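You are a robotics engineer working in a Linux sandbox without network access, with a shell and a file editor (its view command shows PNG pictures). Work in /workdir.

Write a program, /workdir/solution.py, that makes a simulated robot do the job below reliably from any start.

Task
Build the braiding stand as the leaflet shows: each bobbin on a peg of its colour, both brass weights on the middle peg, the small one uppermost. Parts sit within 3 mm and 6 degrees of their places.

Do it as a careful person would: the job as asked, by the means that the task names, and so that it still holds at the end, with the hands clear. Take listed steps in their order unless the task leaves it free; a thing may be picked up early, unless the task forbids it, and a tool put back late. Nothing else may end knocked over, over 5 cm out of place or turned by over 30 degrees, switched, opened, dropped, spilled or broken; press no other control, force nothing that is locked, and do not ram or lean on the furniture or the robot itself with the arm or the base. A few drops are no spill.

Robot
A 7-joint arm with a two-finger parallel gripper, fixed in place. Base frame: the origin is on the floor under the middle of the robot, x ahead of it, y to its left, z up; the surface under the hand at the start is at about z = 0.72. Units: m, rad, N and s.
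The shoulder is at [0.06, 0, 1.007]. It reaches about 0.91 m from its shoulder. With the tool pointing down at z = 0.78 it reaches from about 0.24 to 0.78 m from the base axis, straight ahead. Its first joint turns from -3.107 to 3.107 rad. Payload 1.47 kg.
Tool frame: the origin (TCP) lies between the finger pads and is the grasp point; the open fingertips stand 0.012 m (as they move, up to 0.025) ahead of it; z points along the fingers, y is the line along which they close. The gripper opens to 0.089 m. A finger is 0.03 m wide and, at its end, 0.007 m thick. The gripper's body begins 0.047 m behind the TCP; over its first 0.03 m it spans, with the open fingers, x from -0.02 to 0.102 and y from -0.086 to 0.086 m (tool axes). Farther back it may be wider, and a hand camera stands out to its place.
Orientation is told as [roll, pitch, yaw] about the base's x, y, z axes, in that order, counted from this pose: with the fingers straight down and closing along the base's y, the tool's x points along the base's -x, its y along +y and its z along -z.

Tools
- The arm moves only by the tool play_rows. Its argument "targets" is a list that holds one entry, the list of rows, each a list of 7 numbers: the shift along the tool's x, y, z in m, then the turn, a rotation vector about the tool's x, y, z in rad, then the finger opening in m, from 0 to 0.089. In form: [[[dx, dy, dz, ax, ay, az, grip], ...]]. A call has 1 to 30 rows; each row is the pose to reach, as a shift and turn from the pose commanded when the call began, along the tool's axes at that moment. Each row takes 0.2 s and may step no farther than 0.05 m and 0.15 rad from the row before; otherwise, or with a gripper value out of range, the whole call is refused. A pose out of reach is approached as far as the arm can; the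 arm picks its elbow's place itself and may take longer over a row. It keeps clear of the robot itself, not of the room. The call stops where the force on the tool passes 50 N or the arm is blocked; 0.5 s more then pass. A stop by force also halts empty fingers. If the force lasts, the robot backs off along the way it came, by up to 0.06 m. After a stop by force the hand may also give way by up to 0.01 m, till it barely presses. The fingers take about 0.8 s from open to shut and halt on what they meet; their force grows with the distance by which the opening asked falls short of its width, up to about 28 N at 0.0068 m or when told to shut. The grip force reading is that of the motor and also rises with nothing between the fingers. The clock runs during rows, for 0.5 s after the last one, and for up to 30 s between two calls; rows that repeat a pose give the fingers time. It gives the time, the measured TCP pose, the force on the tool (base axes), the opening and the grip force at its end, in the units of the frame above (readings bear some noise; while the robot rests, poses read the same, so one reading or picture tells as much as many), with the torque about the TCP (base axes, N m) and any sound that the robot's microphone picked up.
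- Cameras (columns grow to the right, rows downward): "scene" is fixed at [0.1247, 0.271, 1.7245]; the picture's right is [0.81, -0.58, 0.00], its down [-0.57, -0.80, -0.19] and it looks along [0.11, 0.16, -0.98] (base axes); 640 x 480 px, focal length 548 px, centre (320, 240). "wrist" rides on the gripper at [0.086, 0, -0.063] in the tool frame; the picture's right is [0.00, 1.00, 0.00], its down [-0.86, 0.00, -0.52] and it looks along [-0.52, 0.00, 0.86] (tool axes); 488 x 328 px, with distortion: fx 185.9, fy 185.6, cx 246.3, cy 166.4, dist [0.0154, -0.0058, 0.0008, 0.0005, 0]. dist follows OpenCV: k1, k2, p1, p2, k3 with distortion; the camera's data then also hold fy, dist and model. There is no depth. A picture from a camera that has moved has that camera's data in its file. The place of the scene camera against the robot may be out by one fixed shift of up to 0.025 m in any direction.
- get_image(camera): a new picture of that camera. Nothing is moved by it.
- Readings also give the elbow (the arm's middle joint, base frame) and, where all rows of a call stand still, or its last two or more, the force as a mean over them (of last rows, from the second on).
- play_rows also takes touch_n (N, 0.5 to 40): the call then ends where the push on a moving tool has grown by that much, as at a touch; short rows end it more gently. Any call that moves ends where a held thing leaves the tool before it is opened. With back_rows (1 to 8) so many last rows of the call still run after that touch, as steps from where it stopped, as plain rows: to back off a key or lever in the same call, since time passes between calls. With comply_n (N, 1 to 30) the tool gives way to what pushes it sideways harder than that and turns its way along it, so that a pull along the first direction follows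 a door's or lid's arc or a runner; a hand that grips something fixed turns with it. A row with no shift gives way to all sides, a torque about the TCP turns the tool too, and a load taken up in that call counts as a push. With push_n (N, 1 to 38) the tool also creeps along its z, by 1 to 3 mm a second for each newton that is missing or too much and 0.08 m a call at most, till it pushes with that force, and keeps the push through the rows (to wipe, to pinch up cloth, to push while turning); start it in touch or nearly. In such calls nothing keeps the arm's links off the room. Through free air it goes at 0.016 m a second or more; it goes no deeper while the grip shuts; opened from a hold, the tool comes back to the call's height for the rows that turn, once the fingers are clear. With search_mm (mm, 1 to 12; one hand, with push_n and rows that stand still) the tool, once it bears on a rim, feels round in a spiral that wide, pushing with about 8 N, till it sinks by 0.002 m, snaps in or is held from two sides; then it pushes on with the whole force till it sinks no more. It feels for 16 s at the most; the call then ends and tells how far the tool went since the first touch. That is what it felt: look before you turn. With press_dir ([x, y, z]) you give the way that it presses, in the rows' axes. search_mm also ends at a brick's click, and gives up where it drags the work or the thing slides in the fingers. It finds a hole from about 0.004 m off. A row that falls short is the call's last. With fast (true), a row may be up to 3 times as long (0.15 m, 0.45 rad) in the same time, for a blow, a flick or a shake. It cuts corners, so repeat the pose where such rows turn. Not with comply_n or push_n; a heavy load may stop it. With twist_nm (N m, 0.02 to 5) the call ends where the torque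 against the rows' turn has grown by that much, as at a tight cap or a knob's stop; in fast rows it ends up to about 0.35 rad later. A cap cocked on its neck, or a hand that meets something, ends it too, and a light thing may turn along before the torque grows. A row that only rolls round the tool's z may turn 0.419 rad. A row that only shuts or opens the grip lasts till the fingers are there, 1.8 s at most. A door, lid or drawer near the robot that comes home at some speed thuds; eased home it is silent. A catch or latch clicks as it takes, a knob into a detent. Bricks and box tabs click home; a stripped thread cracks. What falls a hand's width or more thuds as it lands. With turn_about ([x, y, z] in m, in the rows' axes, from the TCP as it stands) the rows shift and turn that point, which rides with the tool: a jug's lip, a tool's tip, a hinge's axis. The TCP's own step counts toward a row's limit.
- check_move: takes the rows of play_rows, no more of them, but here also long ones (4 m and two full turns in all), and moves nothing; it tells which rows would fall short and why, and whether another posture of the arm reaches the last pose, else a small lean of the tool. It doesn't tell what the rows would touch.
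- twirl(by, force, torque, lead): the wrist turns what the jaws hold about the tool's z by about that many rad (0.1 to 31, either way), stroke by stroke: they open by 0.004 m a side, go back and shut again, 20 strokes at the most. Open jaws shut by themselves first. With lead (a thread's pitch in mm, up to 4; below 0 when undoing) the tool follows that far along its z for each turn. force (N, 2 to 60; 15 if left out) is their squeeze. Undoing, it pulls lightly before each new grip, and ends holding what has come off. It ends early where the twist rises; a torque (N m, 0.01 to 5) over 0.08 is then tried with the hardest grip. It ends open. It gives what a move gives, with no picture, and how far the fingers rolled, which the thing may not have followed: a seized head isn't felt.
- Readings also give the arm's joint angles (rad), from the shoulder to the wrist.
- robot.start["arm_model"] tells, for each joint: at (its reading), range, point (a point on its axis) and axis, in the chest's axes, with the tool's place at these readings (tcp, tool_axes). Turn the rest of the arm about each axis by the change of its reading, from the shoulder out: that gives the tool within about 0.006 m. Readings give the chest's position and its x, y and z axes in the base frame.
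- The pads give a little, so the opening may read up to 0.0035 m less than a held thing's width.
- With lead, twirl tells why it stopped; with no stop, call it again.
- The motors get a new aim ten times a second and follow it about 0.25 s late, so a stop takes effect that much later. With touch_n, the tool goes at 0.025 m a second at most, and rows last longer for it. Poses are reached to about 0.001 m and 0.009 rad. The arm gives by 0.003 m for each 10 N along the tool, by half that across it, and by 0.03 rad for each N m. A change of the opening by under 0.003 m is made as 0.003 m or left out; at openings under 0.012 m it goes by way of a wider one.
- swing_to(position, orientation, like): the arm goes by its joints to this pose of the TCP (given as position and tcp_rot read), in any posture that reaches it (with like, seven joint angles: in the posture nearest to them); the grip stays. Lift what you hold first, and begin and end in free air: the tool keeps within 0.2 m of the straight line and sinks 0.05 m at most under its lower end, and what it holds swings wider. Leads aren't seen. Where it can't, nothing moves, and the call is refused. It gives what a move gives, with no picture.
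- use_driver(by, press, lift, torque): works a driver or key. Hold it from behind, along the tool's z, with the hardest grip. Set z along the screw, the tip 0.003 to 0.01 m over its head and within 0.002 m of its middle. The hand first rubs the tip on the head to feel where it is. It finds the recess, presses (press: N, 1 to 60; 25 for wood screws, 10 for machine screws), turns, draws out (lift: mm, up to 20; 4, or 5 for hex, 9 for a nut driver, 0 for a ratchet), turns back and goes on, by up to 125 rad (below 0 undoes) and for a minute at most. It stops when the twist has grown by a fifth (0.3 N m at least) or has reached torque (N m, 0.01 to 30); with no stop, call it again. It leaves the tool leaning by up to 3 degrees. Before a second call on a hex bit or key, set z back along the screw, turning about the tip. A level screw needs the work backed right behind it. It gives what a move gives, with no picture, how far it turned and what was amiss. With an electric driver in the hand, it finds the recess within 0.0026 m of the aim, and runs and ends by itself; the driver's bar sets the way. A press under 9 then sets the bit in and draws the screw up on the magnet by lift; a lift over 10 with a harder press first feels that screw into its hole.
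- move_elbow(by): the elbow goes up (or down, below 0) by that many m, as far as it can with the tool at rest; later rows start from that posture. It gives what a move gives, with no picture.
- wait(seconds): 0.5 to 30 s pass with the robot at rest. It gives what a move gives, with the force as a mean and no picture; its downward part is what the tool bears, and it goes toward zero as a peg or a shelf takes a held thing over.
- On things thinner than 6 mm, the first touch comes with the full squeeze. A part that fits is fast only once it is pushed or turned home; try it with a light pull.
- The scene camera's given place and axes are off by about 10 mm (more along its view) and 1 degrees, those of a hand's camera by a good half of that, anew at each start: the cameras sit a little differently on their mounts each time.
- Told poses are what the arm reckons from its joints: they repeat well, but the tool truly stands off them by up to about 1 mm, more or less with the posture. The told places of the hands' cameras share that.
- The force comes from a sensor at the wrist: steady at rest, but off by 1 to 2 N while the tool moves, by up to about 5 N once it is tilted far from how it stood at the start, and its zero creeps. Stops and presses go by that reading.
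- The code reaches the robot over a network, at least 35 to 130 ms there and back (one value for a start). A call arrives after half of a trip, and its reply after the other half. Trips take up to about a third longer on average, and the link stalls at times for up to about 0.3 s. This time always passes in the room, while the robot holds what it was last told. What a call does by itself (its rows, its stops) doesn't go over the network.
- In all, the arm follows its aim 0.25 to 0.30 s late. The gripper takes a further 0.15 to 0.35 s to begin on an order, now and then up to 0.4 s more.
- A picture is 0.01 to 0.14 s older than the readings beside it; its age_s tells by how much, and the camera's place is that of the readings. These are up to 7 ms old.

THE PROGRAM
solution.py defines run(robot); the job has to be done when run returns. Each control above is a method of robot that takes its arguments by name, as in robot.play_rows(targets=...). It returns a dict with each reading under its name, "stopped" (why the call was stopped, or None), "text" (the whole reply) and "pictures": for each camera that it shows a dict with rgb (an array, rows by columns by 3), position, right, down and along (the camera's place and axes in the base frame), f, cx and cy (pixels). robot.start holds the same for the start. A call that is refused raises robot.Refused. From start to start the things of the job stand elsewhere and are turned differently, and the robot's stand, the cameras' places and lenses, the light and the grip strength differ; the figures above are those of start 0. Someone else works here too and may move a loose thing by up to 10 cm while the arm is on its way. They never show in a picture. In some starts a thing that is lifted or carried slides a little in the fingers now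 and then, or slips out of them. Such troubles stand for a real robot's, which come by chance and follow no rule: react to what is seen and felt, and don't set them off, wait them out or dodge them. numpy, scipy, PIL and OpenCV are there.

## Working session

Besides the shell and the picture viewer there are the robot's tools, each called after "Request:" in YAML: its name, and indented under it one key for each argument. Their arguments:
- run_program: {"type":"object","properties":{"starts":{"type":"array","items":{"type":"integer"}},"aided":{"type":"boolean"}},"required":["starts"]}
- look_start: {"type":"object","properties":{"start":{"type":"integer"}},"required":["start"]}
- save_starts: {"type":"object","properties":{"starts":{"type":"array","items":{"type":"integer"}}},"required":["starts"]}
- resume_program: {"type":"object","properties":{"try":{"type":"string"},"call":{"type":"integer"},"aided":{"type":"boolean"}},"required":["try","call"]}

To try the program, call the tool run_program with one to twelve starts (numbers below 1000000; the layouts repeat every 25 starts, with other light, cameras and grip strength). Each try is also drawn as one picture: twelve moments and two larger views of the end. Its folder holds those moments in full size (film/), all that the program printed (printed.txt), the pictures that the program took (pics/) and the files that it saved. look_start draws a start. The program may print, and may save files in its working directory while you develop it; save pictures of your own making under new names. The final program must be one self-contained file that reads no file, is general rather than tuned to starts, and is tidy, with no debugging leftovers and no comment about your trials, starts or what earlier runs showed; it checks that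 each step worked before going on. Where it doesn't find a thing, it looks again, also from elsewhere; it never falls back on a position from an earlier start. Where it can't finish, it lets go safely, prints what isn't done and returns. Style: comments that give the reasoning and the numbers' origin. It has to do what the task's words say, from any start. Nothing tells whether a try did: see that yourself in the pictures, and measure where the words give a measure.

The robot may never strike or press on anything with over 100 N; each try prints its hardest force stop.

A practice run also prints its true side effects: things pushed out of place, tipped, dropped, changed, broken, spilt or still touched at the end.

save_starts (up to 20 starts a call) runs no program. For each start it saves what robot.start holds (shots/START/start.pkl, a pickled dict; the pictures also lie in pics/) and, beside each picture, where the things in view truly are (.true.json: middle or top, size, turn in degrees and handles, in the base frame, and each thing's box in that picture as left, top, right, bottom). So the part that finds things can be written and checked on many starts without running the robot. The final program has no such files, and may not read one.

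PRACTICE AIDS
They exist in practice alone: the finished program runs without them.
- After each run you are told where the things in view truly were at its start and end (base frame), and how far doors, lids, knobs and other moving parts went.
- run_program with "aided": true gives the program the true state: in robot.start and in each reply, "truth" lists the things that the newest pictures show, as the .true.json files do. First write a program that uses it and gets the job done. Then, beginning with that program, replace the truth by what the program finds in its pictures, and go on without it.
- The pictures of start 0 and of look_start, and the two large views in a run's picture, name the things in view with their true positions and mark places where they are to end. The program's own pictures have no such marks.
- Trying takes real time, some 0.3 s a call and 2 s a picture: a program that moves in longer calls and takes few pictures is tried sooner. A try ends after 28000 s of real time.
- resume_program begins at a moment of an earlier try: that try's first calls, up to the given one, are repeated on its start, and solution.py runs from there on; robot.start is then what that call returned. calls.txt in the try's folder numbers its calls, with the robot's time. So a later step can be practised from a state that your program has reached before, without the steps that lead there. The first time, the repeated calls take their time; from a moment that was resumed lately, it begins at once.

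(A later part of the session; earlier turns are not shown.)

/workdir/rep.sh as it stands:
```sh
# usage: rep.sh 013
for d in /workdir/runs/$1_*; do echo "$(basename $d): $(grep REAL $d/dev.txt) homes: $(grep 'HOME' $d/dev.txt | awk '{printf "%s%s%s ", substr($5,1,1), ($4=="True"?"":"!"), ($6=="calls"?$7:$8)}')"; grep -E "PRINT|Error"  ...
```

Request:
run_program:
  starts: [5,6,7,8,9,10,11,12,14,15,16,17]
  aided: true

```text
start 5: the program ran to its end; ended at 433 s after 276 calls; force stops 0; side effects: none; picture: runs/014_start5/film.png
truly, at the start (base frame, m): braiding stand base middle [0.359, 0.414, 0.747], turned 59.0 degrees; large counterweight middle [0.187, 0.313, 0.726], turned -84.0 degrees; small counterweight middle [0.265, 0.19, 0.726], turned 50.0 degrees; red braiding bobbin middle [0.474, 0.153, 0.738], turned 163.0 degrees; red braiding bobbin middle [0.656, 0.295, 0.738], turned -43.0 degrees; yellow braiding bobbin middle [0.527, 0.27, 0.738], turned 159.0 degrees; yellow braiding bobbin middle [0.305, 0.225, 0.738], turned 71.0 degrees; blue braiding bobbin middle [0.259, 0.277, 0.738], turned 148.0 degrees; blue braiding bobbin middle [0.475, 0.038, 0.738], turned 4.0 degrees; green braiding bobbin middle [0.569, 0.167, 0.738], turned -159.0 degrees; green braiding bobbin middle [0.426, 0.112, 0.738], turned 113.0 degrees; braiding stand leg middle [0.205, 0.619, 0.821], turned -39.0 degrees; braiding stand leg middle [0.243, 0.666, 0.821], turned -39.0 degrees; braiding stand leg middle [0.258, 0.577, 0.821], turned -39.0 degrees; braiding stand leg middle [0.296, 0.623, 0.821], turned -39.0 degrees; braiding stand top middle [0.106, 0.526, 0.74], turned -138.0 degrees
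truly, at the end (base frame, m): braiding stand base middle [0.359, 0.414, 0.747], turned 59.0 degrees; red braiding bobbin middle [0.41, 0.348, 0.762], turned -25.0 degrees; yellow braiding bobbin middle [0.375, 0.496, 0.762], turned 169.0 degrees; yellow braiding bobbin middle [0.426, 0.465, 0.762], turned 40.0 degrees; blue braiding bobbin middle [0.278, 0.429, 0.762], turned 117.0 degrees; blue braiding bobbin middle [0.309, 0.48, 0.762], turned 53.0 degrees; green braiding bobbin middle [0.293, 0.363, 0.762], turned -140.0 degrees; green braiding bobbin middle [0.344, 0.332, 0.762], turned 71.0 degrees; braiding stand leg middle [0.302, 0.4, 0.819], turned -60.0 degrees; braiding stand leg middle [0.346, 0.472, 0.819], turned -50.0 degrees; braiding stand leg middle [0.373, 0.356, 0.819], turned -60.0 degrees; braiding stand leg middle [0.417, 0.428, 0.819], turned -70.0 degrees; braiding stand top middle [0.359, 0.414, 0.903], turned 149.0 degrees; rest block middle [0.178, 0.516, 0.727], turned -56.0 degrees; leg block middle [0.251, 0.621, 0.733], turned -39.0 degrees; leaflet middle [0.643, 0.553, 0.853], turned -52.0 degrees

start 6: the program ran to its end; ended at 522 s after 313 calls; force stops 0; side effects: none; picture: runs/014_start6/film.png
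truly, at the start (base frame, m): braiding stand base middle [0.419, 0.435, 0.747], turned -133.0 degrees; large counterweight middle [0.413, 0.155, 0.726], turned 146.0 degrees; small counterweight middle [0.251, 0.375, 0.726], turned -122.0 degrees; red braiding bobbin middle [0.63, 0.228, 0.738], turned 166.0 degrees; red braiding bobbin middle [0.5, 0.163, 0.738], turned 81.0 degrees; yellow braiding bobbin middle [0.566, 0.255, 0.738], turned -132.0 degrees; yellow braiding bobbin middle [0.387, 0.244, 0.738], turned -67.0 degrees; blue braiding bobbin middle [0.517, 0.307, 0.738], turned 34.0 degrees; blue braiding bobbin middle [0.686, 0.158, 0.738], turned -130.0 degrees; green braiding bobbin middle [0.604, 0.41, 0.738], turned 115.0 degrees; green braiding bobbin middle [0.449, 0.102, 0.738], turned -155.0 degrees; braiding stand leg middle [0.269, 0.624, 0.821], turned -40.0 degrees; braiding stand leg middle [0.308, 0.671, 0.821], turned -40.0 degrees; braiding stand leg middle [0.322, 0.581, 0.821], turned -40.0 degrees; braiding stand leg middle [0.36, 0.627, 0.821], turned -40.0 degrees; braiding stand top middle [0.137, 0.504, 0.741], turned -165.0 degrees
truly, at the end (base frame, m): braiding stand base middle [0.419, 0.435, 0.747], turned -133.0 degrees; red braiding bobbin middle [0.341, 0.467, 0.762], turned -167.0 degrees; red braiding bobbin middle [0.382, 0.511, 0.762], turned 107.0 degrees; yellow braiding bobbin middle [0.343, 0.4, 0.762], turned -175.0 degrees; yellow braiding bobbin middle [0.387, 0.358, 0.762], turned -139.0 degrees; blue braiding bobbin middle [0.454, 0.36, 0.762], turned -10.0 degrees; blue braiding bobbin middle [0.496, 0.404, 0.762], turned -104.0 degrees; green braiding bobbin middle [0.45, 0.513, 0.762], turned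 161.0 degrees; green braiding bobbin middle [0.494, 0.472, 0.762], turned -89.0 degrees; braiding stand leg middle [0.359, 0.434, 0.819], turned -56.0 degrees; braiding stand leg middle [0.417, 0.495, 0.819], turned -58.0 degrees; braiding stand leg middle [0.42, 0.376, 0.819], turned -63.0 degrees; braiding stand leg middle [0.478, 0.437, 0.819], turned -73.0 degrees; braiding stand top middle [0.419, 0.436, 0.903], turned 136.0 degrees; leaflet middle [0.665, 0.571, 0.853], turned -45.0 degrees; leg block middle [0.315, 0.626, 0.733], turned -40.0 degrees
Looking again: the bobbin didn't come up: stopped in row 4: the held thing left the tool; the commanded pose i
Looking again: the bobbin didn't come up: stopped in row 4: the held thing left the tool; the commanded pose i

start 7: the program ran to its end; ended at 454 s after 286 calls; force stops 0; side effects: none; picture: runs/014_start7/film.png
truly, at the start (base frame, m): braiding stand base middle [0.513, 0.191, 0.747], turned -87.0 degrees; large counterweight middle [0.336, 0.279, 0.726], turned -24.0 degrees; small counterweight middle [0.466, 0.044, 0.726], turned 9.0 degrees; red braiding bobbin middle [0.33, -0.06, 0.738], turned 137.0 degrees; red braiding bobbin middle [0.568, -0.169, 0.738], turned -80.0 degrees; yellow braiding bobbin middle [0.466, -0.077, 0.738], turned 13.0 degrees; yellow braiding bobbin middle [0.762, -0.072, 0.738], turned 157.0 degrees; blue braiding bobbin middle [0.346, 0.067, 0.738], turned 163.0 degrees; blue braiding bobbin middle [0.627, 0.007, 0.738], turned -155.0 degrees; green braiding bobbin middle [0.379, -0.167, 0.738], turned -15.0 degrees; green braiding bobbin middle [0.67, 0.199, 0.738], turned 110.0 degrees; braiding stand leg middle [0.538,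 0.413, 0.821], turned -73.0 degrees; braiding stand leg middle [0.595, 0.431, 0.821], turned -73.0 degrees; braiding stand leg middle [0.558, 0.349, 0.821], turned -73.0 degrees; braiding stand leg middle [0.615, 0.366, 0.821], turned -73.0 degrees; braiding stand top middle [0.332, 0.464, 0.74], turned -167.0 degrees
truly, at the end (base frame, m): braiding stand base middle [0.513, 0.191, 0.747], turned -88.0 degrees; red braiding bobbin middle [0.436, 0.157, 0.762], turned -51.0 degrees; yellow braiding bobbin middle [0.486, 0.112, 0.762], turned 168.0 degrees; blue braiding bobbin middle [0.592, 0.164, 0.762], turned 156.0 degrees; blue braiding bobbin middle [0.589, 0.224, 0.762], turned -92.0 degrees; green braiding bobbin middle [0.54, 0.27, 0.762], turned 87.0 degrees; green braiding bobbin middle [0.479, 0.267, 0.762], turned 133.0 degrees; braiding stand leg middle [0.469, 0.231, 0.819], turned -110.0 degrees; braiding stand leg middle [0.553, 0.234, 0.819], turned -110.0 degrees; braiding stand leg middle [0.473, 0.147, 0.819], turned -90.0 degrees; braiding stand leg middle [0.556, 0.151, 0.819], turned -101.0 degrees; braiding stand top middle [0.513, 0.191, 0.903], turned 93.0 degrees; leg block middle [0.576, 0.39, 0.733], turned -73.0 degrees; rest block middle [0.377, 0.421, 0.727], turned -87.0 degrees; leaflet middle [0.826, 0.298, 0.853], turned -85.0 degrees

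start 8: the program ran to its end; ended at 502 s after 306 calls; force stops 0; side effects: none; picture: runs/014_start8/film.png
truly, at the start (base frame, m): braiding stand base middle [0.377, 0.361, 0.747], turned -45.0 degrees; large counterweight middle [0.222, 0.285, 0.726], turned -75.0 degrees; small counterweight middle [0.434, 0.095, 0.726], turned -39.0 degrees; red braiding bobbin middle [0.49, 0.16, 0.738], turned 43.0 degrees; red braiding bobbin middle [0.286, 0.21, 0.738], turned -95.0 degrees; yellow braiding bobbin middle [0.635, 0.273, 0.738], turned -113.0 degrees; yellow braiding bobbin middle [0.486, 0.462, 0.738], turned 7.0 degrees; blue braiding bobbin middle [0.366, 0.146, 0.738], turned 143.0 degrees; blue braiding bobbin middle [0.474, 0.256, 0.738], turned 167.0 degrees; green braiding bobbin middle [0.569, 0.228, 0.738], turned 170.0 degrees; green braiding bobbin middle [0.529, 0.303, 0.738], turned 90.0 degrees; braiding stand leg middle [0.197, 0.64, 0.821], turned -52.0 degrees; braiding stand leg middle [0.244, 0.677, 0.821], turned -52.0 degrees; braiding stand leg middle [0.239, 0.587, 0.821], turned -52.0 degrees; braiding stand leg middle [0.286, 0.624, 0.821], turned -52.0 degrees; braiding stand top middle [0.1, 0.464, 0.741], turned 145.0 degrees
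truly, at the end (base frame, m): braiding stand base middle [0.376, 0.36, 0.747], turned -45.0 degrees; red braiding bobbin middle [0.299, 0.326, 0.762], turned 76.0 degrees; red braiding bobbin middle [0.342, 0.283, 0.762], turned -130.0 degrees; yellow braiding bobbin middle [0.41, 0.283, 0.762], turned -108.0 degrees; blue braiding bobbin middle [0.452, 0.393, 0.762], turned -113.0 degrees; blue braiding bobbin middle [0.41, 0.436, 0.762], turned 62.0 degrees; green braiding bobbin middle [0.342, 0.436, 0.762], turned -155.0 degrees; green braiding bobbin middle [0.299, 0.393, 0.762], turned -5.0 degrees; braiding stand leg middle [0.317, 0.36, 0.819], turned -87.0 degrees; braiding stand leg middle [0.376, 0.419, 0.819], turned -76.0 degrees; braiding stand leg middle [0.376, 0.3, 0.819], turned -76.0 degrees; braiding stand leg middle [0.436, 0.359, 0.819], turned -77.0 degrees; braiding stand top middle [0.376, 0.36, 0.903], turned 135.0 degrees; rest block middle [0.124, 0.409, 0.727], turned -47.0 degrees; leaflet middle [0.561, 0.632, 0.853], turned -51.0 degrees; leg block middle [0.242, 0.632, 0.733], turned -52.0 degrees
Looking again: the bobbin has shifted in the fingers.

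start 9: the program ran to its end; ended at 831 s after 380 calls; force stops 0; side effects: none; picture: runs/014_start9/film.png
truly, at the start (base frame, m): braiding stand base middle [0.447, -0.029, 0.747], turned -92.0 degrees; large counterweight middle [0.395, -0.191, 0.726], turned -21.0 degrees; small counterweight middle [0.364, -0.282, 0.726], turned -88.0 degrees; red braiding bobbin middle [0.523, -0.305, 0.738], turned -131.0 degrees; red braiding bobbin middle [0.336, -0.208, 0.738], turned -177.0 degrees; yellow braiding bobbin middle [0.595, -0.143, 0.738], turned 147.0 degrees; yellow braiding bobbin middle [0.389, -0.357, 0.738], turned 110.0 degrees; blue braiding bobbin middle [0.63, -0.217, 0.738], turned -90.0 degrees; blue braiding bobbin middle [0.615, -0.379, 0.738], turned 144.0 degrees; green braiding bobbin middle [0.473, -0.196, 0.738], turned 64.0 degrees; green braiding bobbin middle [0.736, -0.266, 0.738], turned -121.0 degrees; braiding stand leg middle [0.545, 0.245, 0.821], turned -94.0 degrees; braiding stand leg middle [0.605, 0.241, 0.821], turned -94.0 degrees; braiding stand leg middle [0.54, 0.177, 0.821], turned -94.0 degrees; braiding stand leg middle [0.6, 0.173, 0.821], turned -94.0 degrees; braiding stand top middle [0.37, 0.224, 0.743], turned 66.0 degrees
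truly, at the end (base frame, m): braiding stand base middle [0.447, -0.025, 0.747], turned -92.0 degrees; large counterweight middle [0.447, -0.025, 0.75], turned -47.0 degrees; small counterweight middle [0.447, -0.025, 0.763], turned -47.0 degrees; red braiding bobbin middle [0.558, -0.325, 0.737], turned -123.0 degrees; red braiding bobbin middle [0.37, 0.008, 0.762], turned -106.0 degrees; yellow braiding bobbin middle [0.414, -0.102, 0.762], turned 138.0 degrees; yellow braiding bobbin middle [0.474, -0.104, 0.762], turned 161.0 degrees; blue braiding bobbin middle [0.524, -0.058, 0.762], turned -13.0 degrees; blue braiding bobbin middle [0.526, 0.002, 0.762], turned 152.0 degrees; green braiding bobbin middle [0.48, 0.052, 0.762], turned 61.0 degrees; green braiding bobbin middle [0.421, 0.054, 0.762], turned -127.0 degrees; braiding stand leg middle [0.545, 0.245, 0.821], turned -94.0 degrees; braiding stand leg middle [0.605, 0.241, 0.821], turned -94.0 degrees; braiding stand leg middle [0.54, 0.177, 0.821], turned -94.0 degrees; braiding stand leg middle [0.6, 0.173, 0.821], turned -94.0 degrees; braiding stand top middle [0.37, 0.224, 0.743], turned 66.0 degrees
Looking again: the small weight didn't come up: stopped in row 4: the held thing left the tool; the commanded 
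Looking again: the bobbin didn't come up: stopped in row 4: the held thing left the tool; the commanded pose i
Looking again: the bobbin doesn't sit in its place.
Looking again: the bobbin didn't come up: stopped in row 4: the held thing left the tool; the commanded pose i
Looking again: no bobbin is in sight.
Looking again: no bobbin is in sight.
Looking again: no bobbin is in sight.
Looking again: no bobbin is in sight.

start 10: the program ran to its end; ended at 726 s after 464 calls; force stops 0; side effects: none; picture: runs/014_start10/film.png
truly, at the start (base frame, m): braiding stand base middle [0.435, 0.415, 0.747], turned 50.0 degrees; large counterweight middle [0.239, 0.327, 0.726], turned 116.0 degrees; small counterweight middle [0.415, 0.218, 0.726], turned 155.0 degrees; red braiding bobbin middle [0.625, 0.341, 0.738], turned 155.0 degrees; red braiding bobbin middle [0.52, 0.243, 0.738], turned 160.0 degrees; yellow braiding bobbin middle [0.59, 0.289, 0.738], turned 75.0 degrees; yellow braiding bobbin middle [0.619, 0.188, 0.738], turned 84.0 degrees; blue braiding bobbin middle [0.682, 0.287, 0.738], turned 176.0 degrees; blue braiding bobbin middle [0.748, 0.31, 0.738], turned 6.0 degrees; green braiding bobbin middle [0.539, 0.136, 0.738], turned 50.0 degrees; green braiding bobbin middle [0.507, 0.074, 0.738], turned 50.0 degrees; braiding stand leg middle [0.293, 0.63, 0.821], turned -48.0 degrees; braiding stand leg middle [0.338, 0.67, 0.821], turned -48.0 degrees; braiding stand leg middle [0.339, 0.58, 0.821], turned -48.0 degrees; braiding stand leg middle [0.383, 0.62, 0.821], turned -48.0 degrees; braiding stand top middle [0.154, 0.513, 0.738], turned -51.0 degrees
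truly, at the end (base frame, m): braiding stand base middle [0.435, 0.415, 0.747], turned 50.0 degrees; large counterweight middle [0.435, 0.415, 0.75], turned 105.0 degrees; small counterweight middle [0.435, 0.415, 0.763], turned -178.0 degrees; red braiding bobbin middle [0.475, 0.342, 0.762], turned 154.0 degrees; red braiding bobbin middle [0.514, 0.388, 0.762], turned 170.0 degrees; yellow braiding bobbin middle [0.462, 0.494, 0.762], turned 75.0 degrees; yellow braiding bobbin middle [0.508, 0.455, 0.762], turned 174.0 degrees; blue braiding bobbin middle [0.395, 0.488, 0.762], turned -107.0 degrees; blue braiding bobbin middle [0.356, 0.443, 0.762], turned 46.0 degrees; green braiding bobbin middle [0.361, 0.375, 0.762], turned 41.0 degrees; green braiding bobbin middle [0.407, 0.337, 0.762], turned 11.0 degrees; braiding stand leg middle [0.376, 0.41, 0.819], turned -68.0 degrees; braiding stand leg middle [0.43, 0.474, 0.819], turned -74.0 degrees; braiding stand leg middle [0.44, 0.356, 0.819], turned -65.0 degrees; braiding stand leg middle [0.494, 0.42, 0.819], turned -78.0 degrees; braiding stand top middle [0.157, 0.523, 0.737], turned -55.0 degrees
Looking again: the top has shifted in the fingers.
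Looking again: the top doesn't go into its fit.
Looking again: the top doesn't go into its fit.
Looking again: the top has shifted in the fingers.
, in run
    try: _run(_Proxy(robot))
         ~~~~^^^^^^^^^^^^^^^
  File "solution.py", line 1174, in run
    Job(robot).build()
    ~~~~~~~~~~~~~~~~^^
  File "solution.py", line 1169, in build
    self.put_back()
    ~~~~~~~~~~~~~^^
  File "solution.py", line 1142, in put_back
    self.go(tool.shifted(0.04 * UP))
    ~~~~~~~^^^^^^^^^^^^^^^^^^^^^^^^^
  File "solution.py", line 889, in go
    raise Trouble(f"the arm was stopped on its way: {stopped}")
<run_path>.Trouble: the arm was stopped on its way: stopped in row 26: the held thing left the tool; the commanded pose is now the measured one

start 11: the program ran to its end; ended at 474 s after 253 calls; force stops 0; side effects: none; picture: runs/014_start11/film.png
truly, at the start (base frame, m): braiding stand base middle [0.463, 0.36, 0.747], turned -129.0 degrees; large counterweight middle [0.673, 0.249, 0.726], turned 85.0 degrees; small counterweight middle [0.348, 0.232, 0.726], turned -130.0 degrees; red braiding bobbin middle [0.704, 0.322, 0.738], turned -30.0 degrees; red braiding bobbin middle [0.615, 0.031, 0.738], turned 63.0 degrees; yellow braiding bobbin middle [0.477, 0.01, 0.738], turned 165.0 degrees; yellow braiding bobbin middle [0.769, 0.183, 0.738], turned 4.0 degrees; blue braiding bobbin middle [0.453, 0.096, 0.738], turned 84.0 degrees; blue braiding bobbin middle [0.492, 0.164, 0.738], turned 23.0 degrees; green braiding bobbin middle [0.559, 0.238, 0.738], turned -112.0 degrees; green braiding bobbin middle [0.696, 0.109, 0.738], turned 40.0 degrees; braiding stand leg middle [0.297, 0.62, 0.821], turned -53.0 degrees; braiding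 stand leg middle [0.345, 0.655, 0.821], turned -53.0 degrees; braiding stand leg middle [0.338, 0.565, 0.821], turned -53.0 degrees; braiding stand leg middle [0.386, 0.601, 0.821], turned -53.0 degrees; braiding stand top middle [0.233, 0.468, 0.743], turned 48.0 degrees
truly, at the end (base frame, m): braiding stand base middle [0.463, 0.36, 0.747], turned -129.0 degrees; large counterweight middle [0.463, 0.36, 0.75], turned 106.0 degrees; small counterweight middle [0.463, 0.36, 0.763], turned -125.0 degrees; red braiding bobbin middle [0.704, 0.322, 0.738], turned -30.0 degrees; red braiding bobbin middle [0.615, 0.031, 0.738], turned 63.0 degrees; yellow braiding bobbin middle [0.477, 0.01, 0.738], turned 165.0 degrees; yellow braiding bobbin middle [0.769, 0.183, 0.738], turned 4.0 degrees; blue braiding bobbin middle [0.453, 0.096, 0.738], turned 84.0 degrees; blue braiding bobbin middle [0.492, 0.164, 0.738], turned 23.0 degrees; green braiding bobbin middle [0.559, 0.238, 0.738], turned -112.0 degrees; green braiding bobbin middle [0.696, 0.109, 0.738], turned 40.0 degrees; braiding stand leg middle [0.297, 0.62, 0.821], turned -53.0 degrees; braiding stand leg middle [0.345, 0.655, 0.821], turned -53.0 degrees; braiding stand leg middle [0.338, 0.565, 0.821], turned -53.0 degrees; braiding stand leg middle [0.386, 0.601, 0.821], turned -53.0 degrees; braiding stand top middle [0.233, 0.468, 0.743], turned 48.0 degrees
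Looking again: the fingers didn't close on the bobbin.
Looking again: the fingers didn't close on the bobbin.
Looking again: the bobbin is not where it was.
Looking again: the bobbin is not where it was.
Looking again: the bobbin is not where it was.
Looking again: the fingers didn't close on the bobbin.
Looking again: the fingers didn't close on the bobbin.
Looking again: the bobbin is not where it was.

start 12: the program ran to its end; ended at 448 s after 281 calls; force stops 0; side effects: none; picture: runs/014_start12/film.png
truly, at the start (base frame, m): braiding stand base middle [0.378, 0.447, 0.747], turned 47.0 degrees; large counterweight middle [0.468, 0.213, 0.726], turned -130.0 degrees; small counterweight middle [0.528, 0.186, 0.726], turned 178.0 degrees; red braiding bobbin middle [0.488, 0.066, 0.738], turned 140.0 degrees; red braiding bobbin middle [0.322, 0.261, 0.738], turned 53.0 degrees; yellow braiding bobbin middle [0.524, 0.36, 0.738], turned 14.0 degrees; yellow braiding bobbin middle [0.653, 0.231, 0.738], turned 153.0 degrees; blue braiding bobbin middle [0.515, 0.269, 0.738], turned -130.0 degrees; blue braiding bobbin middle [0.621, 0.288, 0.738], turned 74.0 degrees; green braiding bobbin middle [0.603, 0.378, 0.738], turned -88.0 degrees; green braiding bobbin middle [0.355, 0.198, 0.738], turned -126.0 degrees; braiding stand leg middle [0.26, 0.663, 0.821], turned -39.0 degrees; braiding stand leg middle [0.298, 0.71, 0.821], turned -39.0 degrees; braiding stand leg middle [0.312, 0.62, 0.821], turned -39.0 degrees; braiding stand leg middle [0.35, 0.667, 0.821], turned -39.0 degrees; braiding stand top middle [0.121, 0.566, 0.743], turned -113.0 degrees
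truly, at the end (base frame, m): braiding stand base middle [0.378, 0.447, 0.747], turned 47.0 degrees; red braiding bobbin middle [0.455, 0.416, 0.762], turned 166.0 degrees; red braiding bobbin middle [0.415, 0.372, 0.762], turned 90.0 degrees; yellow braiding bobbin middle [0.453, 0.483, 0.762], turned 51.0 degrees; yellow braiding bobbin middle [0.409, 0.524, 0.762], turned -139.0 degrees; blue braiding bobbin middle [0.3, 0.477, 0.762], turned 111.0 degrees; green braiding bobbin middle [0.303, 0.41, 0.762], turned -91.0 degrees; green braiding bobbin middle [0.347, 0.369, 0.762], turned 171.0 degrees; braiding stand leg middle [0.319, 0.444, 0.819], turned -62.0 degrees; braiding stand leg middle [0.376, 0.506, 0.819], turned -62.0 degrees; braiding stand leg middle [0.38, 0.387, 0.819], turned -33.0 degrees; braiding stand leg middle [0.437, 0.449, 0.819], turned -62.0 degrees; braiding stand top middle [0.379, 0.447, 0.903], turned -133.0 degrees; leaflet middle [0.613, 0.633, 0.853], turned -41.0 degrees; leg block middle [0.305, 0.665, 0.733], turned -39.0 degrees; rest block middle [0.142, 0.532, 0.727], turned -60.0 degrees
Looking again: the leg is not where it was.

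start 14: the program ran to its end; ended at 880 s after 382 calls; force stops 0; side effects: none; picture: runs/014_start14/film.png
truly, at the start (base frame, m): braiding stand base middle [0.367, 0.368, 0.747], turned -49.0 degrees; large counterweight middle [0.192, 0.286, 0.726], turned 111.0 degrees; small counterweight middle [0.455, 0.23, 0.726], turned 85.0 degrees; red braiding bobbin middle [0.434, 0.146, 0.738], turned 171.0 degrees; red braiding bobbin middle [0.327, 0.178, 0.738], turned -148.0 degrees; yellow braiding bobbin middle [0.643, 0.118, 0.738], turned -92.0 degrees; yellow braiding bobbin middle [0.492, 0.474, 0.738], turned 83.0 degrees; blue braiding bobbin middle [0.595, 0.344, 0.738], turned -136.0 degrees; blue braiding bobbin middle [0.53, 0.241, 0.738], turned 11.0 degrees; green braiding bobbin middle [0.549, 0.048, 0.738], turned 116.0 degrees; green braiding bobbin middle [0.511, -0.025, 0.738], turned -1.0 degrees; braiding stand leg middle [0.261, 0.575, 0.821], turned -48.0 degrees; braiding stand leg middle [0.305, 0.616, 0.821], turned -48.0 degrees; braiding stand leg middle [0.307, 0.525, 0.821], turned -48.0 degrees; braiding stand leg middle [0.351, 0.565, 0.821], turned -48.0 degrees; braiding stand top middle [0.148, 0.511, 0.743], turned -136.0 degrees
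truly, at the end (base frame, m): braiding stand base middle [0.367, 0.368, 0.747], turned -49.0 degrees; large counterweight middle [0.367, 0.367, 0.75], turned 142.0 degrees; small counterweight middle [0.367, 0.368, 0.763], turned 66.0 degrees; red braiding bobbin middle [0.289, 0.339, 0.762], turned -148.0 degrees; red braiding bobbin middle [0.328, 0.294, 0.762], turned 154.0 degrees; yellow braiding bobbin middle [0.441, 0.328, 0.762], turned -64.0 degrees; yellow braiding bobbin middle [0.395, 0.289, 0.762], turned 64.0 degrees; blue braiding bobbin middle [0.406, 0.441, 0.762], turned -145.0 degrees; blue braiding bobbin middle [0.491, 0.269, 0.737], turned 75.0 degrees; green braiding bobbin middle [0.338, 0.446, 0.762], turned 147.0 degrees; green braiding bobbin middle [0.294, 0.407, 0.762], turned 41.0 degrees; braiding stand leg middle [0.261, 0.575, 0.821], turned -48.0 degrees; braiding stand leg middle [0.305, 0.616, 0.821], turned -48.0 degrees; braiding stand leg middle [0.307, 0.525, 0.821], turned -48.0 degrees; braiding stand leg middle [0.351, 0.565, 0.821], turned -48.0 degrees; braiding stand top middle [0.148, 0.511, 0.743], turned -136.0 degrees
Looking again: the arm was stopped on its way: stopped in row 7: the held thing left the tool; the commanded p
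Looking again: no bobbin is in sight.
Looking again: no bobbin is in sight.
Looking again: no bobbin is in sight.
Looking again: no bobbin is in sight.
Looking again: no bobbin is in sight.
Looking again: no bobbin is in sight.
Looking again: no bobbin is in sight.

start 15: the program ran to its end; ended at 991 s after 456 calls; force stops 0; side effects: none; picture: runs/014_start15/film.png
truly, at the start (base frame, m): braiding stand base middle [0.445, 0.117, 0.747], turned -93.0 degrees; large counterweight middle [0.471, 0.344, 0.726], turned -55.0 degrees; small counterweight middle [0.274, 0.156, 0.726], turned -6.0 degrees; red braiding bobbin middle [0.54, -0.123, 0.738], turned -50.0 degrees; red braiding bobbin middle [0.291, -0.139, 0.738], turned 168.0 degrees; yellow braiding bobbin middle [0.366, -0.045, 0.738], turned 120.0 degrees; yellow braiding bobbin middle [0.295, -0.026, 0.738], turned -20.0 degrees; blue braiding bobbin middle [0.61, -0.08, 0.738], turned 105.0 degrees; blue braiding bobbin middle [0.446, -0.149, 0.738], turned -113.0 degrees; green braiding bobbin middle [0.357, -0.155, 0.738], turned 12.0 degrees; green braiding bobbin middle [0.443, -0.058, 0.738], turned 108.0 degrees; braiding stand leg middle [0.557, 0.341, 0.821], turned -88.0 degrees; braiding stand leg middle [0.617, 0.343, 0.821], turned -88.0 degrees; braiding stand leg middle [0.559, 0.273, 0.821], turned -88.0 degrees; braiding stand leg middle [0.619, 0.275, 0.821], turned -88.0 degrees; braiding stand top middle [0.323, 0.388, 0.742], turned -136.0 degrees
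truly, at the end (base frame, m): braiding stand base middle [0.438, 0.128, 0.747], turned -93.0 degrees; large counterweight middle [0.437, 0.128, 0.75], turned -81.0 degrees; small counterweight middle [0.437, 0.128, 0.763], turned -125.0 degrees; red braiding bobbin middle [0.361, 0.161, 0.762], turned 15.0 degrees; red braiding bobbin middle [0.358, 0.101, 0.762], turned -164.0 degrees; yellow braiding bobbin middle [0.464, 0.049, 0.762], turned 115.0 degrees; yellow braiding bobbin middle [0.404, 0.051, 0.762], turned 47.0 degrees; blue braiding bobbin middle [0.507, -0.079, 0.737], turned -169.0 degrees; green braiding bobbin middle [0.411, 0.207, 0.762], turned 144.0 degrees; braiding stand leg middle [0.557, 0.341, 0.821], turned -88.0 degrees; braiding stand leg middle [0.617, 0.343, 0.821], turned -88.0 degrees; braiding stand leg middle [0.559, 0.273, 0.821], turned -88.0 degrees; braiding stand leg middle [0.619, 0.275, 0.821], turned -88.0 degrees; braiding stand top middle [0.323, 0.388, 0.742], turned -136.0 degrees; blue gear middle [0.52, -0.305, 0.735], turned -90.0 degrees; leaflet middle [0.777, 0.054, 0.853], turned -85.0 degrees
Looking again: the arm was stopped on its way: stopped in row 11: the held thing left the tool; the commanded 
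Looking again: the bobbin has shifted in the fingers.
Looking again: no bobbin is in sight.
Looking again: no bobbin is in sight.
Looking again: no bobbin is in sight.
Looking again: no bobbin is in sight.
Looking again: no bobbin is in sight.
Looking again: no bobbin is in sight.

start 16: the program ran to its end; ended at 501 s after 312 calls; force stops 0; side effects: none; picture: runs/014_start16/film.png
truly, at the start (base frame, m): braiding stand base middle [0.534, -0.027, 0.747], turned -84.0 degrees; large counterweight middle [0.509, 0.311, 0.726], turned 4.0 degrees; small counterweight middle [0.408, -0.235, 0.726], turned -99.0 degrees; red braiding bobbin middle [0.567, -0.235, 0.738], turned 111.0 degrees; red braiding bobbin middle [0.495, -0.284, 0.738], turned -35.0 degrees; yellow braiding bobbin middle [0.472, -0.18, 0.738], turned 10.0 degrees; yellow braiding bobbin middle [0.32, -0.013, 0.738], turned 77.0 degrees; blue braiding bobbin middle [0.623, -0.311, 0.738], turned -60.0 degrees; blue braiding bobbin middle [0.281, -0.142, 0.738], turned 99.0 degrees; green braiding bobbin middle [0.662, -0.252, 0.738], turned -13.0 degrees; green braiding bobbin middle [0.344, -0.274, 0.738], turned 174.0 degrees; braiding stand leg middle [0.51, 0.232, 0.821], turned -85.0 degrees; braiding stand leg middle [0.57, 0.237, 0.821], turned -85.0 degrees; braiding stand leg middle [0.517, 0.164, 0.821], turned -85.0 degrees; braiding stand leg middle [0.576, 0.17, 0.821], turned -85.0 degrees; braiding stand top middle [0.338, 0.245, 0.74], turned 36.0 degrees
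truly, at the end (base frame, m): braiding stand base middle [0.534, -0.027, 0.747], turned -84.0 degrees; red braiding bobbin middle [0.453, -0.006, 0.762], turned 123.0 degrees; red braiding bobbin middle [0.459, -0.065, 0.762], turned -79.0 degrees; yellow braiding bobbin middle [0.572, -0.101, 0.762], turned 76.0 degrees; yellow braiding bobbin middle [0.513, -0.108, 0.762], turned 93.0 degrees; blue braiding bobbin middle [0.608, 0.011, 0.762], turned -44.0 degrees; blue braiding bobbin middle [0.614, -0.049, 0.762], turned 135.0 degrees; green braiding bobbin middle [0.555, 0.054, 0.762], turned -150.0 degrees; braiding stand leg middle [0.488, 0.01, 0.819], turned -118.0 degrees; braiding stand leg middle [0.571, 0.02, 0.819], turned -97.0 degrees; braiding stand leg middle [0.497, -0.073, 0.819], turned -118.0 degrees; braiding stand leg middle [0.58, -0.064, 0.819], turned -118.0 degrees; braiding stand top middle [0.534, -0.027, 0.903], turned -84.0 degrees; leaflet middle [0.777, 0.05, 0.853], turned -91.0 degrees; leg block middle [0.543, 0.201, 0.733], turned -85.0 degrees; rest block middle [0.374, 0.189, 0.727], turned -114.0 degrees
Looking again: the bobbin is not where it was.

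start 17: the program ran to its end; ended at 472 s after 294 calls; force stops 0; side effects: none; picture: runs/014_start17/film.png
truly, at the start (base frame, m): braiding stand base middle [0.356, 0.409, 0.747], turned -66.0 degrees; large counterweight middle [0.187, 0.274, 0.726], turned 127.0 degrees; small counterweight middle [0.168, 0.345, 0.726], turned 92.0 degrees; red braiding bobbin middle [0.747, 0.332, 0.738], turned 145.0 degrees; red braiding bobbin middle [0.378, 0.148, 0.738], turned -58.0 degrees; yellow braiding bobbin middle [0.256, 0.225, 0.738], turned -84.0 degrees; yellow braiding bobbin middle [0.562, 0.314, 0.738], turned 119.0 degrees; blue braiding bobbin middle [0.499, 0.253, 0.738], turned 77.0 degrees; blue braiding bobbin middle [0.471, 0.164, 0.738], turned 90.0 degrees; green braiding bobbin middle [0.682, 0.299, 0.738], turned -92.0 degrees; green braiding bobbin middle [0.505, 0.057, 0.738], turned -107.0 degrees; braiding stand leg middle [0.195, 0.649, 0.821], turned -55.0 degrees; braiding stand leg middle [0.244, 0.683, 0.821], turned -55.0 degrees; braiding stand leg middle [0.233, 0.593, 0.821], turned -55.0 degrees; braiding stand leg middle [0.283, 0.628, 0.821], turned -55.0 degrees; braiding stand top middle [0.081, 0.519, 0.739], turned -58.0 degrees
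truly, at the end (base frame, m): braiding stand base middle [0.356, 0.409, 0.747], turned -66.0 degrees; red braiding bobbin middle [0.273, 0.405, 0.762], turned -161.0 degrees; red braiding bobbin middle [0.297, 0.35, 0.762], turned 35.0 degrees; yellow braiding bobbin middle [0.415, 0.349, 0.762], turned -41.0 degrees; yellow braiding bobbin middle [0.359, 0.325, 0.762], turned 102.0 degrees; blue braiding bobbin middle [0.415, 0.467, 0.762], turned 131.0 degrees; blue braiding bobbin middle [0.439, 0.413, 0.762], turned 164.0 degrees; green braiding bobbin middle [0.297, 0.468, 0.762], turned -68.0 degrees; braiding stand leg middle [0.377, 0.464, 0.819], turned -52.0 degrees; braiding stand leg middle [0.301, 0.43, 0.819], turned -52.0 degrees; braiding stand leg middle [0.411, 0.387, 0.819], turned -81.0 degrees; braiding stand leg middle [0.334, 0.353, 0.819], turned -72.0 degrees; braiding stand top middle [0.356, 0.408, 0.903], turned -156.0 degrees; leaflet middle [0.555, 0.621, 0.853], turned -53.0 degrees; rest block middle [0.136, 0.471, 0.727], turned -35.0 degrees; leg block middle [0.239, 0.638, 0.733], turned -55.0 degrees
```

```bash
cd /workdir; sh rep.sh 014 | grep REAL | cut -c1-140; grep -E "STOCK|PICK|PRINT" runs/014_start11/dev.txt | cut -c1-420 | head -14; grep -A8 "PICK bobbin" runs/014_start11/dev.txt | head -12 | cut -c1-170
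```

```text
014_start10:  725.6 REAL 1031 CPU 24 homes: l4 s1 b1 b4 b4 b2 b10 b1 b1 b1 l1 l1 l2 l4 t!2 t!2 t!3 t!3 t!3 t!3 t!3 t!3 t!3 t!2 t!3 t!3 t!3 t
014_start11:  474.0 REAL 579 CPU 155 homes: l2 s1 
014_start12:  448.0 REAL 567 CPU 22 homes: l1 s2 b2 b1 b2 b4 b1 b1 b1 b1 l2 l1 l1 l1 t2 
014_start14:  879.5 REAL 921 CPU 161 homes: l7 s7 b2 b1 b1 b2 b1 b2 b1 
014_start15:  991.2 REAL 1043 CPU 180 homes: l20 s!22 s19 b3 b1 b2 b1 b1 b1 b1 
014_start16:  501.4 REAL 661 CPU 25 homes: l5 s14 b2 b1 b2 b2 b8 b1 b4 b1 l2 l1 l2 l4 t1 
014_start17:  471.5 REAL 626 CPU 18 homes: l2 s21 b5 b1 b4 b1 b1 b1 b1 b1 l2 l2 l4 l1 t2 
014_start5:  433.4 REAL 577 CPU 18 homes: l2 s1 b1 b1 b1 b1 b2 b7 b1 b1 l1 l5 l2 l2 t1 
014_start6:  522.3 REAL 651 CPU 33 homes: l4 s4 b1 b1 b1 b1 b1 b1 b2 b3 l1 l1 l2 l1 t1 
014_start7:  454.0 REAL 615 CPU 19 homes: l2 s6 b4 b1 b1 b1 b8 b3 b1 b3 l1 l2 l1 l2 t2 
014_start8:  501.7 REAL 620 CPU 25 homes: l13 s1 b1 b1 b1 b1 b1 b2 b1 b5 l1 l2 l2 l2 t1 
014_start9:  831.2 REAL 900 CPU 159 homes: l6 s3 b1 b1 b1 b1 b1 b2 b1 
  33.7 STOCK [('top', 0.231, 0.469), ('leg', 0.345, 0.657), ('leg', 0.297, 0.62), ('leg', 0.336, 0.566), ('leg', 0.385, 0.602), ('bob', 0.453, 0.097), ('bob', 0.477, 0.01), ('bob', 0.615, 0.032), ('bob', 0.769, 0.185), ('bob', 0.703, 0.323), ('bob', 0.696, 0.111), ('bob', 0.491, 0.165), ('bob', 0.559, 0.239), ('lar', 0.672, 0.25), ('sma', 0.347, 0.233)]
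  33.7 ==== PICK large weight [672.4, 250.3, 720.0] r 0.66
  75.5 ==== PICK small weight [347.2, 233.1, 720.0] r 0.37
  98.0 ==== PICK bobbin [769.3, 185.2, 720.0] r 0.73
 110.9 PRINT Looking again: the fingers didn't close on the bobbin.
 122.8 STOCK [('bob', 0.769, 0.184), ('bob', 0.703, 0.323), ('bob', 0.696, 0.11), ('bob', 0.558, 0.239), ('bob', 0.49, 0.164)]
 134.4 STOCK [('leg', 0.857, 0.368), ('leg', 0.507, 0.176), ('bob', 0.703, 0.323), ('bob', 0.769, 0.184), ('bob', 0.695, 0.11), ('bob', 0.558, 0.239), ('bob', 0.49, 0.164)]
 147.3 STOCK [('leg', 0.335, 0.567), ('leg', 0.502, 0.177), ('leg', 0.351, 0.555), ('bob', 0.769, 0.184), ('bob', 0.703, 0.323), ('bob', 0.695, 0.11), ('bob', 0.558, 0.239), ('bob', 0.49, 0.164)]
 147.3 ==== PICK bobbin [769.1, 184.4, 720.0] r 0.73
 175.5 PRINT Looking again: the fingers didn't close on the bobbin.
 195.2 STOCK [('top', 0.228, 0.469), ('bob', 0.614, 0.031), ('bob', 0.452, 0.096), ('bob', 0.703, 0.323), ('bob', 0.491, 0.164), ('bob', 0.558, 0.239), ('bob', 0.769, 0.184), ('bob', 0.476, 0.01), ('bob', 0.696, 0.11)]
 205.1 STOCK [('top', 0.228, 0.469), ('bob', 0.614, 0.031), ('bob', 0.452, 0.096), ('bob', 0.703, 0.323), ('bob', 0.491, 0.164), ('bob', 0.558, 0.238), ('bob', 0.696, 0.11), ('bob', 0.769, 0.184), ('bob', 0.476, 0.01)]
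 215.2 STOCK [('top', 0.229, 0.469), ('leg', 0.336, 0.566), ('leg', 0.384, 0.603), ('bob', 0.614, 0.031), ('bob', 0.452, 0.096), ('bob', 0.491, 0.164), ('bob', 0.558, 0.238), ('bob', 0.696, 0.11), ('bob', 0.703, 0.323), ('bob', 0.476, 0.01), ('bob', 0.769, 0.184)]
 215.2 ==== PICK bobbin [769.3, 184.2, 720.0] r 0.73
  98.0 ==== PICK bobbin [769.3, 185.2, 720.0] r 0.73
 102.5 #50 19 go<pick [677.2, 261.5, 837.2] F [-0.2, 0.1, 0.3] w 51.7 q [0.6, 1.4, -1.3, 0.5, -1.8, -1.2, 2.9]  
 102.5 #51 PIC 17 look<follow<pick
 102.5      fit bobbin locate 0.71 moved [0.2, 0.3, -0.0] turn [-0.0, -0.0, 0.0]
 104.3 #52 4 reach<pick [677.8, 260.4, 836.8] F [0.0, -0.2, 0.1] w 51.7   
 108.4 #53 9 shift<pick [677.3, 261.0, 750.3] F [0.2, -0.2, 0.1] w 51.7   
 108.4 #54 PIC 18 look<follow<pick
 108.4      fit bobbin locate 0.55 moved [-0.1, 0.4, -0.0] turn [-0.0, -0.0, -0.0]
 109.5 #55 4 reach<pick [688.6, 250.1, 749.1] F [-0.8, -0.3, 0.1] w 51.7   
--
 147.3 ==== PICK bobbin [769.1, 184.4, 720.0] r 0.73
 161.5 #85 15 go<pick [643.6, 271.7, 976.7] F [-0.1, 0.0, -0.1] w 52.0 q [0.6, 1.2, -1.6, 0.5, -1.6, -1.5, 2.9]  
```

```bash
cd /workdir && awk '/PICK top/{f=1} f' runs/014_start10/dev.txt | grep -v "survey" | cut -c1-150 | head -75
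```

```text
 402.2 ==== PICK top [153.7, 512.0, 728.9] r 0.52
 407.8 #266 24 go<pick [112.2, 482.9, 806.0] F [0.3, -0.3, 0.0] w 77.3 q [0.4, 0.8, 1.2, 2.0, -0.9, 1.2, -0.1]  
 407.8 #267 PIC 79 look<follow<pick
 407.8      fit top follow 0.53 moved [1.1, -0.4, -1.0] turn [9.1, 22.4, 2.1]
 408.6 #268 1 reach<pick [113.2, 481.5, 801.3] F [-0.1, -0.2, -0.3] w 77.3   
 411.3 #269 6 shift<pick [114.0, 481.3, 750.6] F [0.0, -0.3, 0.0] w 77.3   
 411.3 #270 PIC 80 look<follow<pick
 411.3      fit top follow 0.55 moved [0.5, 0.4, -0.2] turn [-23.2, -6.2, 23.2]
 413.3 #271 1 set_grip<pick [114.1, 481.0, 750.6] F [0.2, -0.3, 0.2] w 58.1   
 414.7 #272 4 shift<pick [113.9, 481.8, 795.4] F [0.1, -0.4, -2.3] w 58.1   
 420.3 #273 25 go<put<build [490.9, 361.9, 982.5] F [0.3, -0.5, -2.1] w 58.1 q [-0.2, 0.6, 1.2, 1.6, -0.6, 1.3, 0.2]  
 420.3 #274 PIC 81 look<measure<put<build
 420.3      true held - believed [1.1, -1.4, -1.5] tilt 2 braiding stand top
 420.3      fit top measure_held 0.27 moved [0.8, 1.1, -1.1] turn [16.1, -11.7, 25.1]
 420.3      fit top measure_held 0.44 moved [0.9, -1.4, -0.7] turn [-19.7, 28.5, -3.3]
 420.3 PRINT Looking again: the top has shifted in the fingers.
 421.6 #275 3 shift<put_back<build [491.3, 362.9, 1012.2] F [0.0, -0.5, -2.5] w 58.1   
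 427.5 #276 26 go<put_back<build [114.4, 481.6, 791.2] F [0.1, -0.5, -2.5] w 58.1 q [0.4, 0.8, 1.2, 2.0, -0.9, 1.1, -0.1]  
 430.8 #277 17 shift<put_back<build [113.4, 482.2, 758.2] F [0.2, -0.7, -2.2] w 58.1  STOP stopped in row 14: the force on the tool changed by as much
 432.0 #278 1 set_grip<release<put_back [114.6, 482.2, 758.1] F [-0.0, -0.4, -0.6] w 69.6   
 433.8 #279 6 shift<release<put_back [114.4, 482.1, 808.4] F [0.2, -0.4, -0.3] w 69.6   
 460.1      fit base follow_base 0.53 moved [0.5, -0.1, -0.0] turn [-0.0, -0.0, -1.5]
 460.1 STOCK [('top', 0.156, 0.513)]
 460.1 ==== PICK top [155.7, 512.6, 728.1] r 0.52
 466.6 #292 22 go<pick [112.7, 485.0, 803.8] F [0.2, 0.0, -0.2] w 77.7 q [-1.2, -0.4, 2.6, 2.1, 0.1, 0.8, -0.8]  
 466.6 #293 PIC 88 look<follow<pick
 466.6      fit top follow 0.55 moved [3.7, -1.9, -0.8] turn [6.1, 13.8, -3.7]
 467.5 #294 1 reach<pick [115.4, 483.3, 798.6] F [-0.1, -0.4, -0.1] w 77.7   
 470.1 #295 5 shift<pick [115.5, 483.6, 749.5] F [0.2, -0.4, -0.1] w 77.7   
 470.1 #296 PIC 89 look<follow<pick
 470.1      fit top follow 0.5 moved [-0.2, 0.9, 0.5] turn [-22.8, 0.9, 16.5]
 470.9 #297 1 reach<pick [115.8, 483.9, 750.8] F [0.2, -0.5, -0.1] w 77.7   
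 472.7 #298 1 set_grip<pick [115.9, 484.4, 751.5] F [-0.1, -0.2, 0.2] w 58.1   
 474.1 #299 4 shift<pick [115.3, 483.7, 796.1] F [-0.2, -0.4, -2.6] w 58.1   
 479.7 #300 25 go<put<build [493.9, 363.6, 980.9] F [0.4, -0.5, -2.4] w 58.1 q [-1.7, -0.5, 2.2, 1.6, 0.4, 1.3, -0.4]  
 479.7 #301 PIC 90 look<measure<put<build
 479.7      true held - believed [-0.3, -0.7, 1.0] tilt 1 braiding stand top
 479.7      fit top measure_held 0.43 moved [0.6, 0.1, 0.3] turn [7.1, -6.3, 0.8]
 479.7      fit top measure_held 0.5 moved [1.7, -1.2, -1.3] turn [5.4, 1.1, 30.4]
 479.7      held change [0.3, -0.4, 0.2] [-0.2, -9.5, 0.8]
 479.7      fit base follow_base 0.85 moved [0.0, -0.3, -0.0] turn [-0.0, -0.0, -1.2]
 479.7      fit leg follow_legs 0.89 moved [-0.2, 0.2, -0.0] turn [5.9, 2.1, -0.0]
 479.7      fit leg follow_legs 0.9 moved [-0.2, 0.5, -0.0] turn [5.7, 3.9, 0.0]
 479.7      fit leg follow_legs 0.0 moved [0.0, 0.0, 0.0] turn [0.0, 0.0, 0.0]
 479.7      fit leg follow_legs 0.86 moved [-0.1, 0.1, 0.0] turn [5.0, 2.2, -0.0]
 482.2 #302 9 go<put<build [395.2, 448.2, 960.2] F [0.4, -0.3, -2.1] w 58.1 q [-1.5, -0.4, 2.2, 1.7, 0.4, 1.2, -0.2]  
 482.2 #303 PIC 91 look<line_up<put<build
 482.2      true held - believed [-1.2, -1.4, 0.4] tilt 1 braiding stand top
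 482.2      fit top measure_held 0.43 moved [-0.6, 0.5, 0.5] turn [0.8, 3.9, -15.7]
 482.2      fit top measure_held 0.58 moved [1.0, -0.8, -1.0] turn [-8.7, 12.1, 9.0]
 482.2      held change [-1.6, -1.3, -0.7] [3.6, -5.9, -16.1]
 483.5 #304 3 reach<line_up<put [393.9, 450.2, 939.9] F [0.0, -0.1, -2.6] w 58.1   
 483.5 #305 PIC 92 look<line_up<put<build
 483.5      true held - believed [0.2, 1.8, 1.5] tilt 1 braiding stand top
 483.5      fit top measure_held 0.58 moved [0.7, -0.6, -0.6] turn [-16.8, 17.3, 14.4]
 483.5      fit top measure_held 0.64 moved [0.5, -0.8, -0.8] turn [-5.7, 7.9, 20.1]
 483.5      held change [-0.4, -1.0, -0.4] [2.4, 24.0, 14.3]
 484.8 #306 3 reach<line_up<put [394.5, 449.9, 940.7] F [0.2, -0.4, -2.5] w 58.1   
 484.8   == PRESS seat [434.6, 414.5, 894.0] tilt 0.01 twist -0.06
 486.7 #307 12 shift<press_home [395.3, 450.8, 934.8] F [-0.1, -0.4, -1.7] w 58.1  STOP stopped in row 7: the force on the tool changed by as much as 
 488.1 #308 4 shift<press_home [395.1, 450.0, 934.4] F [-0.1, -0.2, 2.2] w 58.1   
 488.1   == HOME False top calls 2 off [1.0, -0.4, 16.6]
 489.3 #309 3 shift<put<build [394.1, 449.7, 939.2] F [0.3, -0.5, -2.5] w 58.1   
 489.3 #310 PIC 93 look<line_up<put<build
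 489.3      true held - believed [-0.7, 2.1, 1.6] tilt 1 braiding stand top
 489.3      fit top measure_held 0.5 moved [0.2, 0.3, 0.1] turn [-6.3, 4.3, -7.2]
 489.3      fit top measure_held 0.62 moved [0.1, -0.2, 0.2] turn [-5.2, 7.8, 13.4]
 489.3      held change [0.8, -0.0, 0.1] [-0.7, 7.6, -7.2]
 490.6 #311 3 reach<line_up<put [394.3, 449.7, 940.4] F [0.1, 0.0, -2.3] w 58.1   
 490.6   == PRESS seat [434.6, 414.5, 894.0] tilt 0.02 twist -0.06
 492.5 #312 12 shift<press_home [394.2, 450.3, 934.8] F [0.1, -0.3, -2.0] w 58.1  STOP stopped in row 7: the force on the tool changed by as much as w
 493.9 #313 4 shift<press_home [394.1, 450.2, 934.5] F [0.2, -0.5, 1.5] w 58.1   
 493.9   == HOME False top calls 2 off [0.4, 0.3, 16.9]
 495.1 #314 3 shift<put<build [393.4, 450.4, 938.3] F [0.3, -0.3, -2.4] w 58.1   
 495.1 #315 PIC 94 look<line_up<put<build
```

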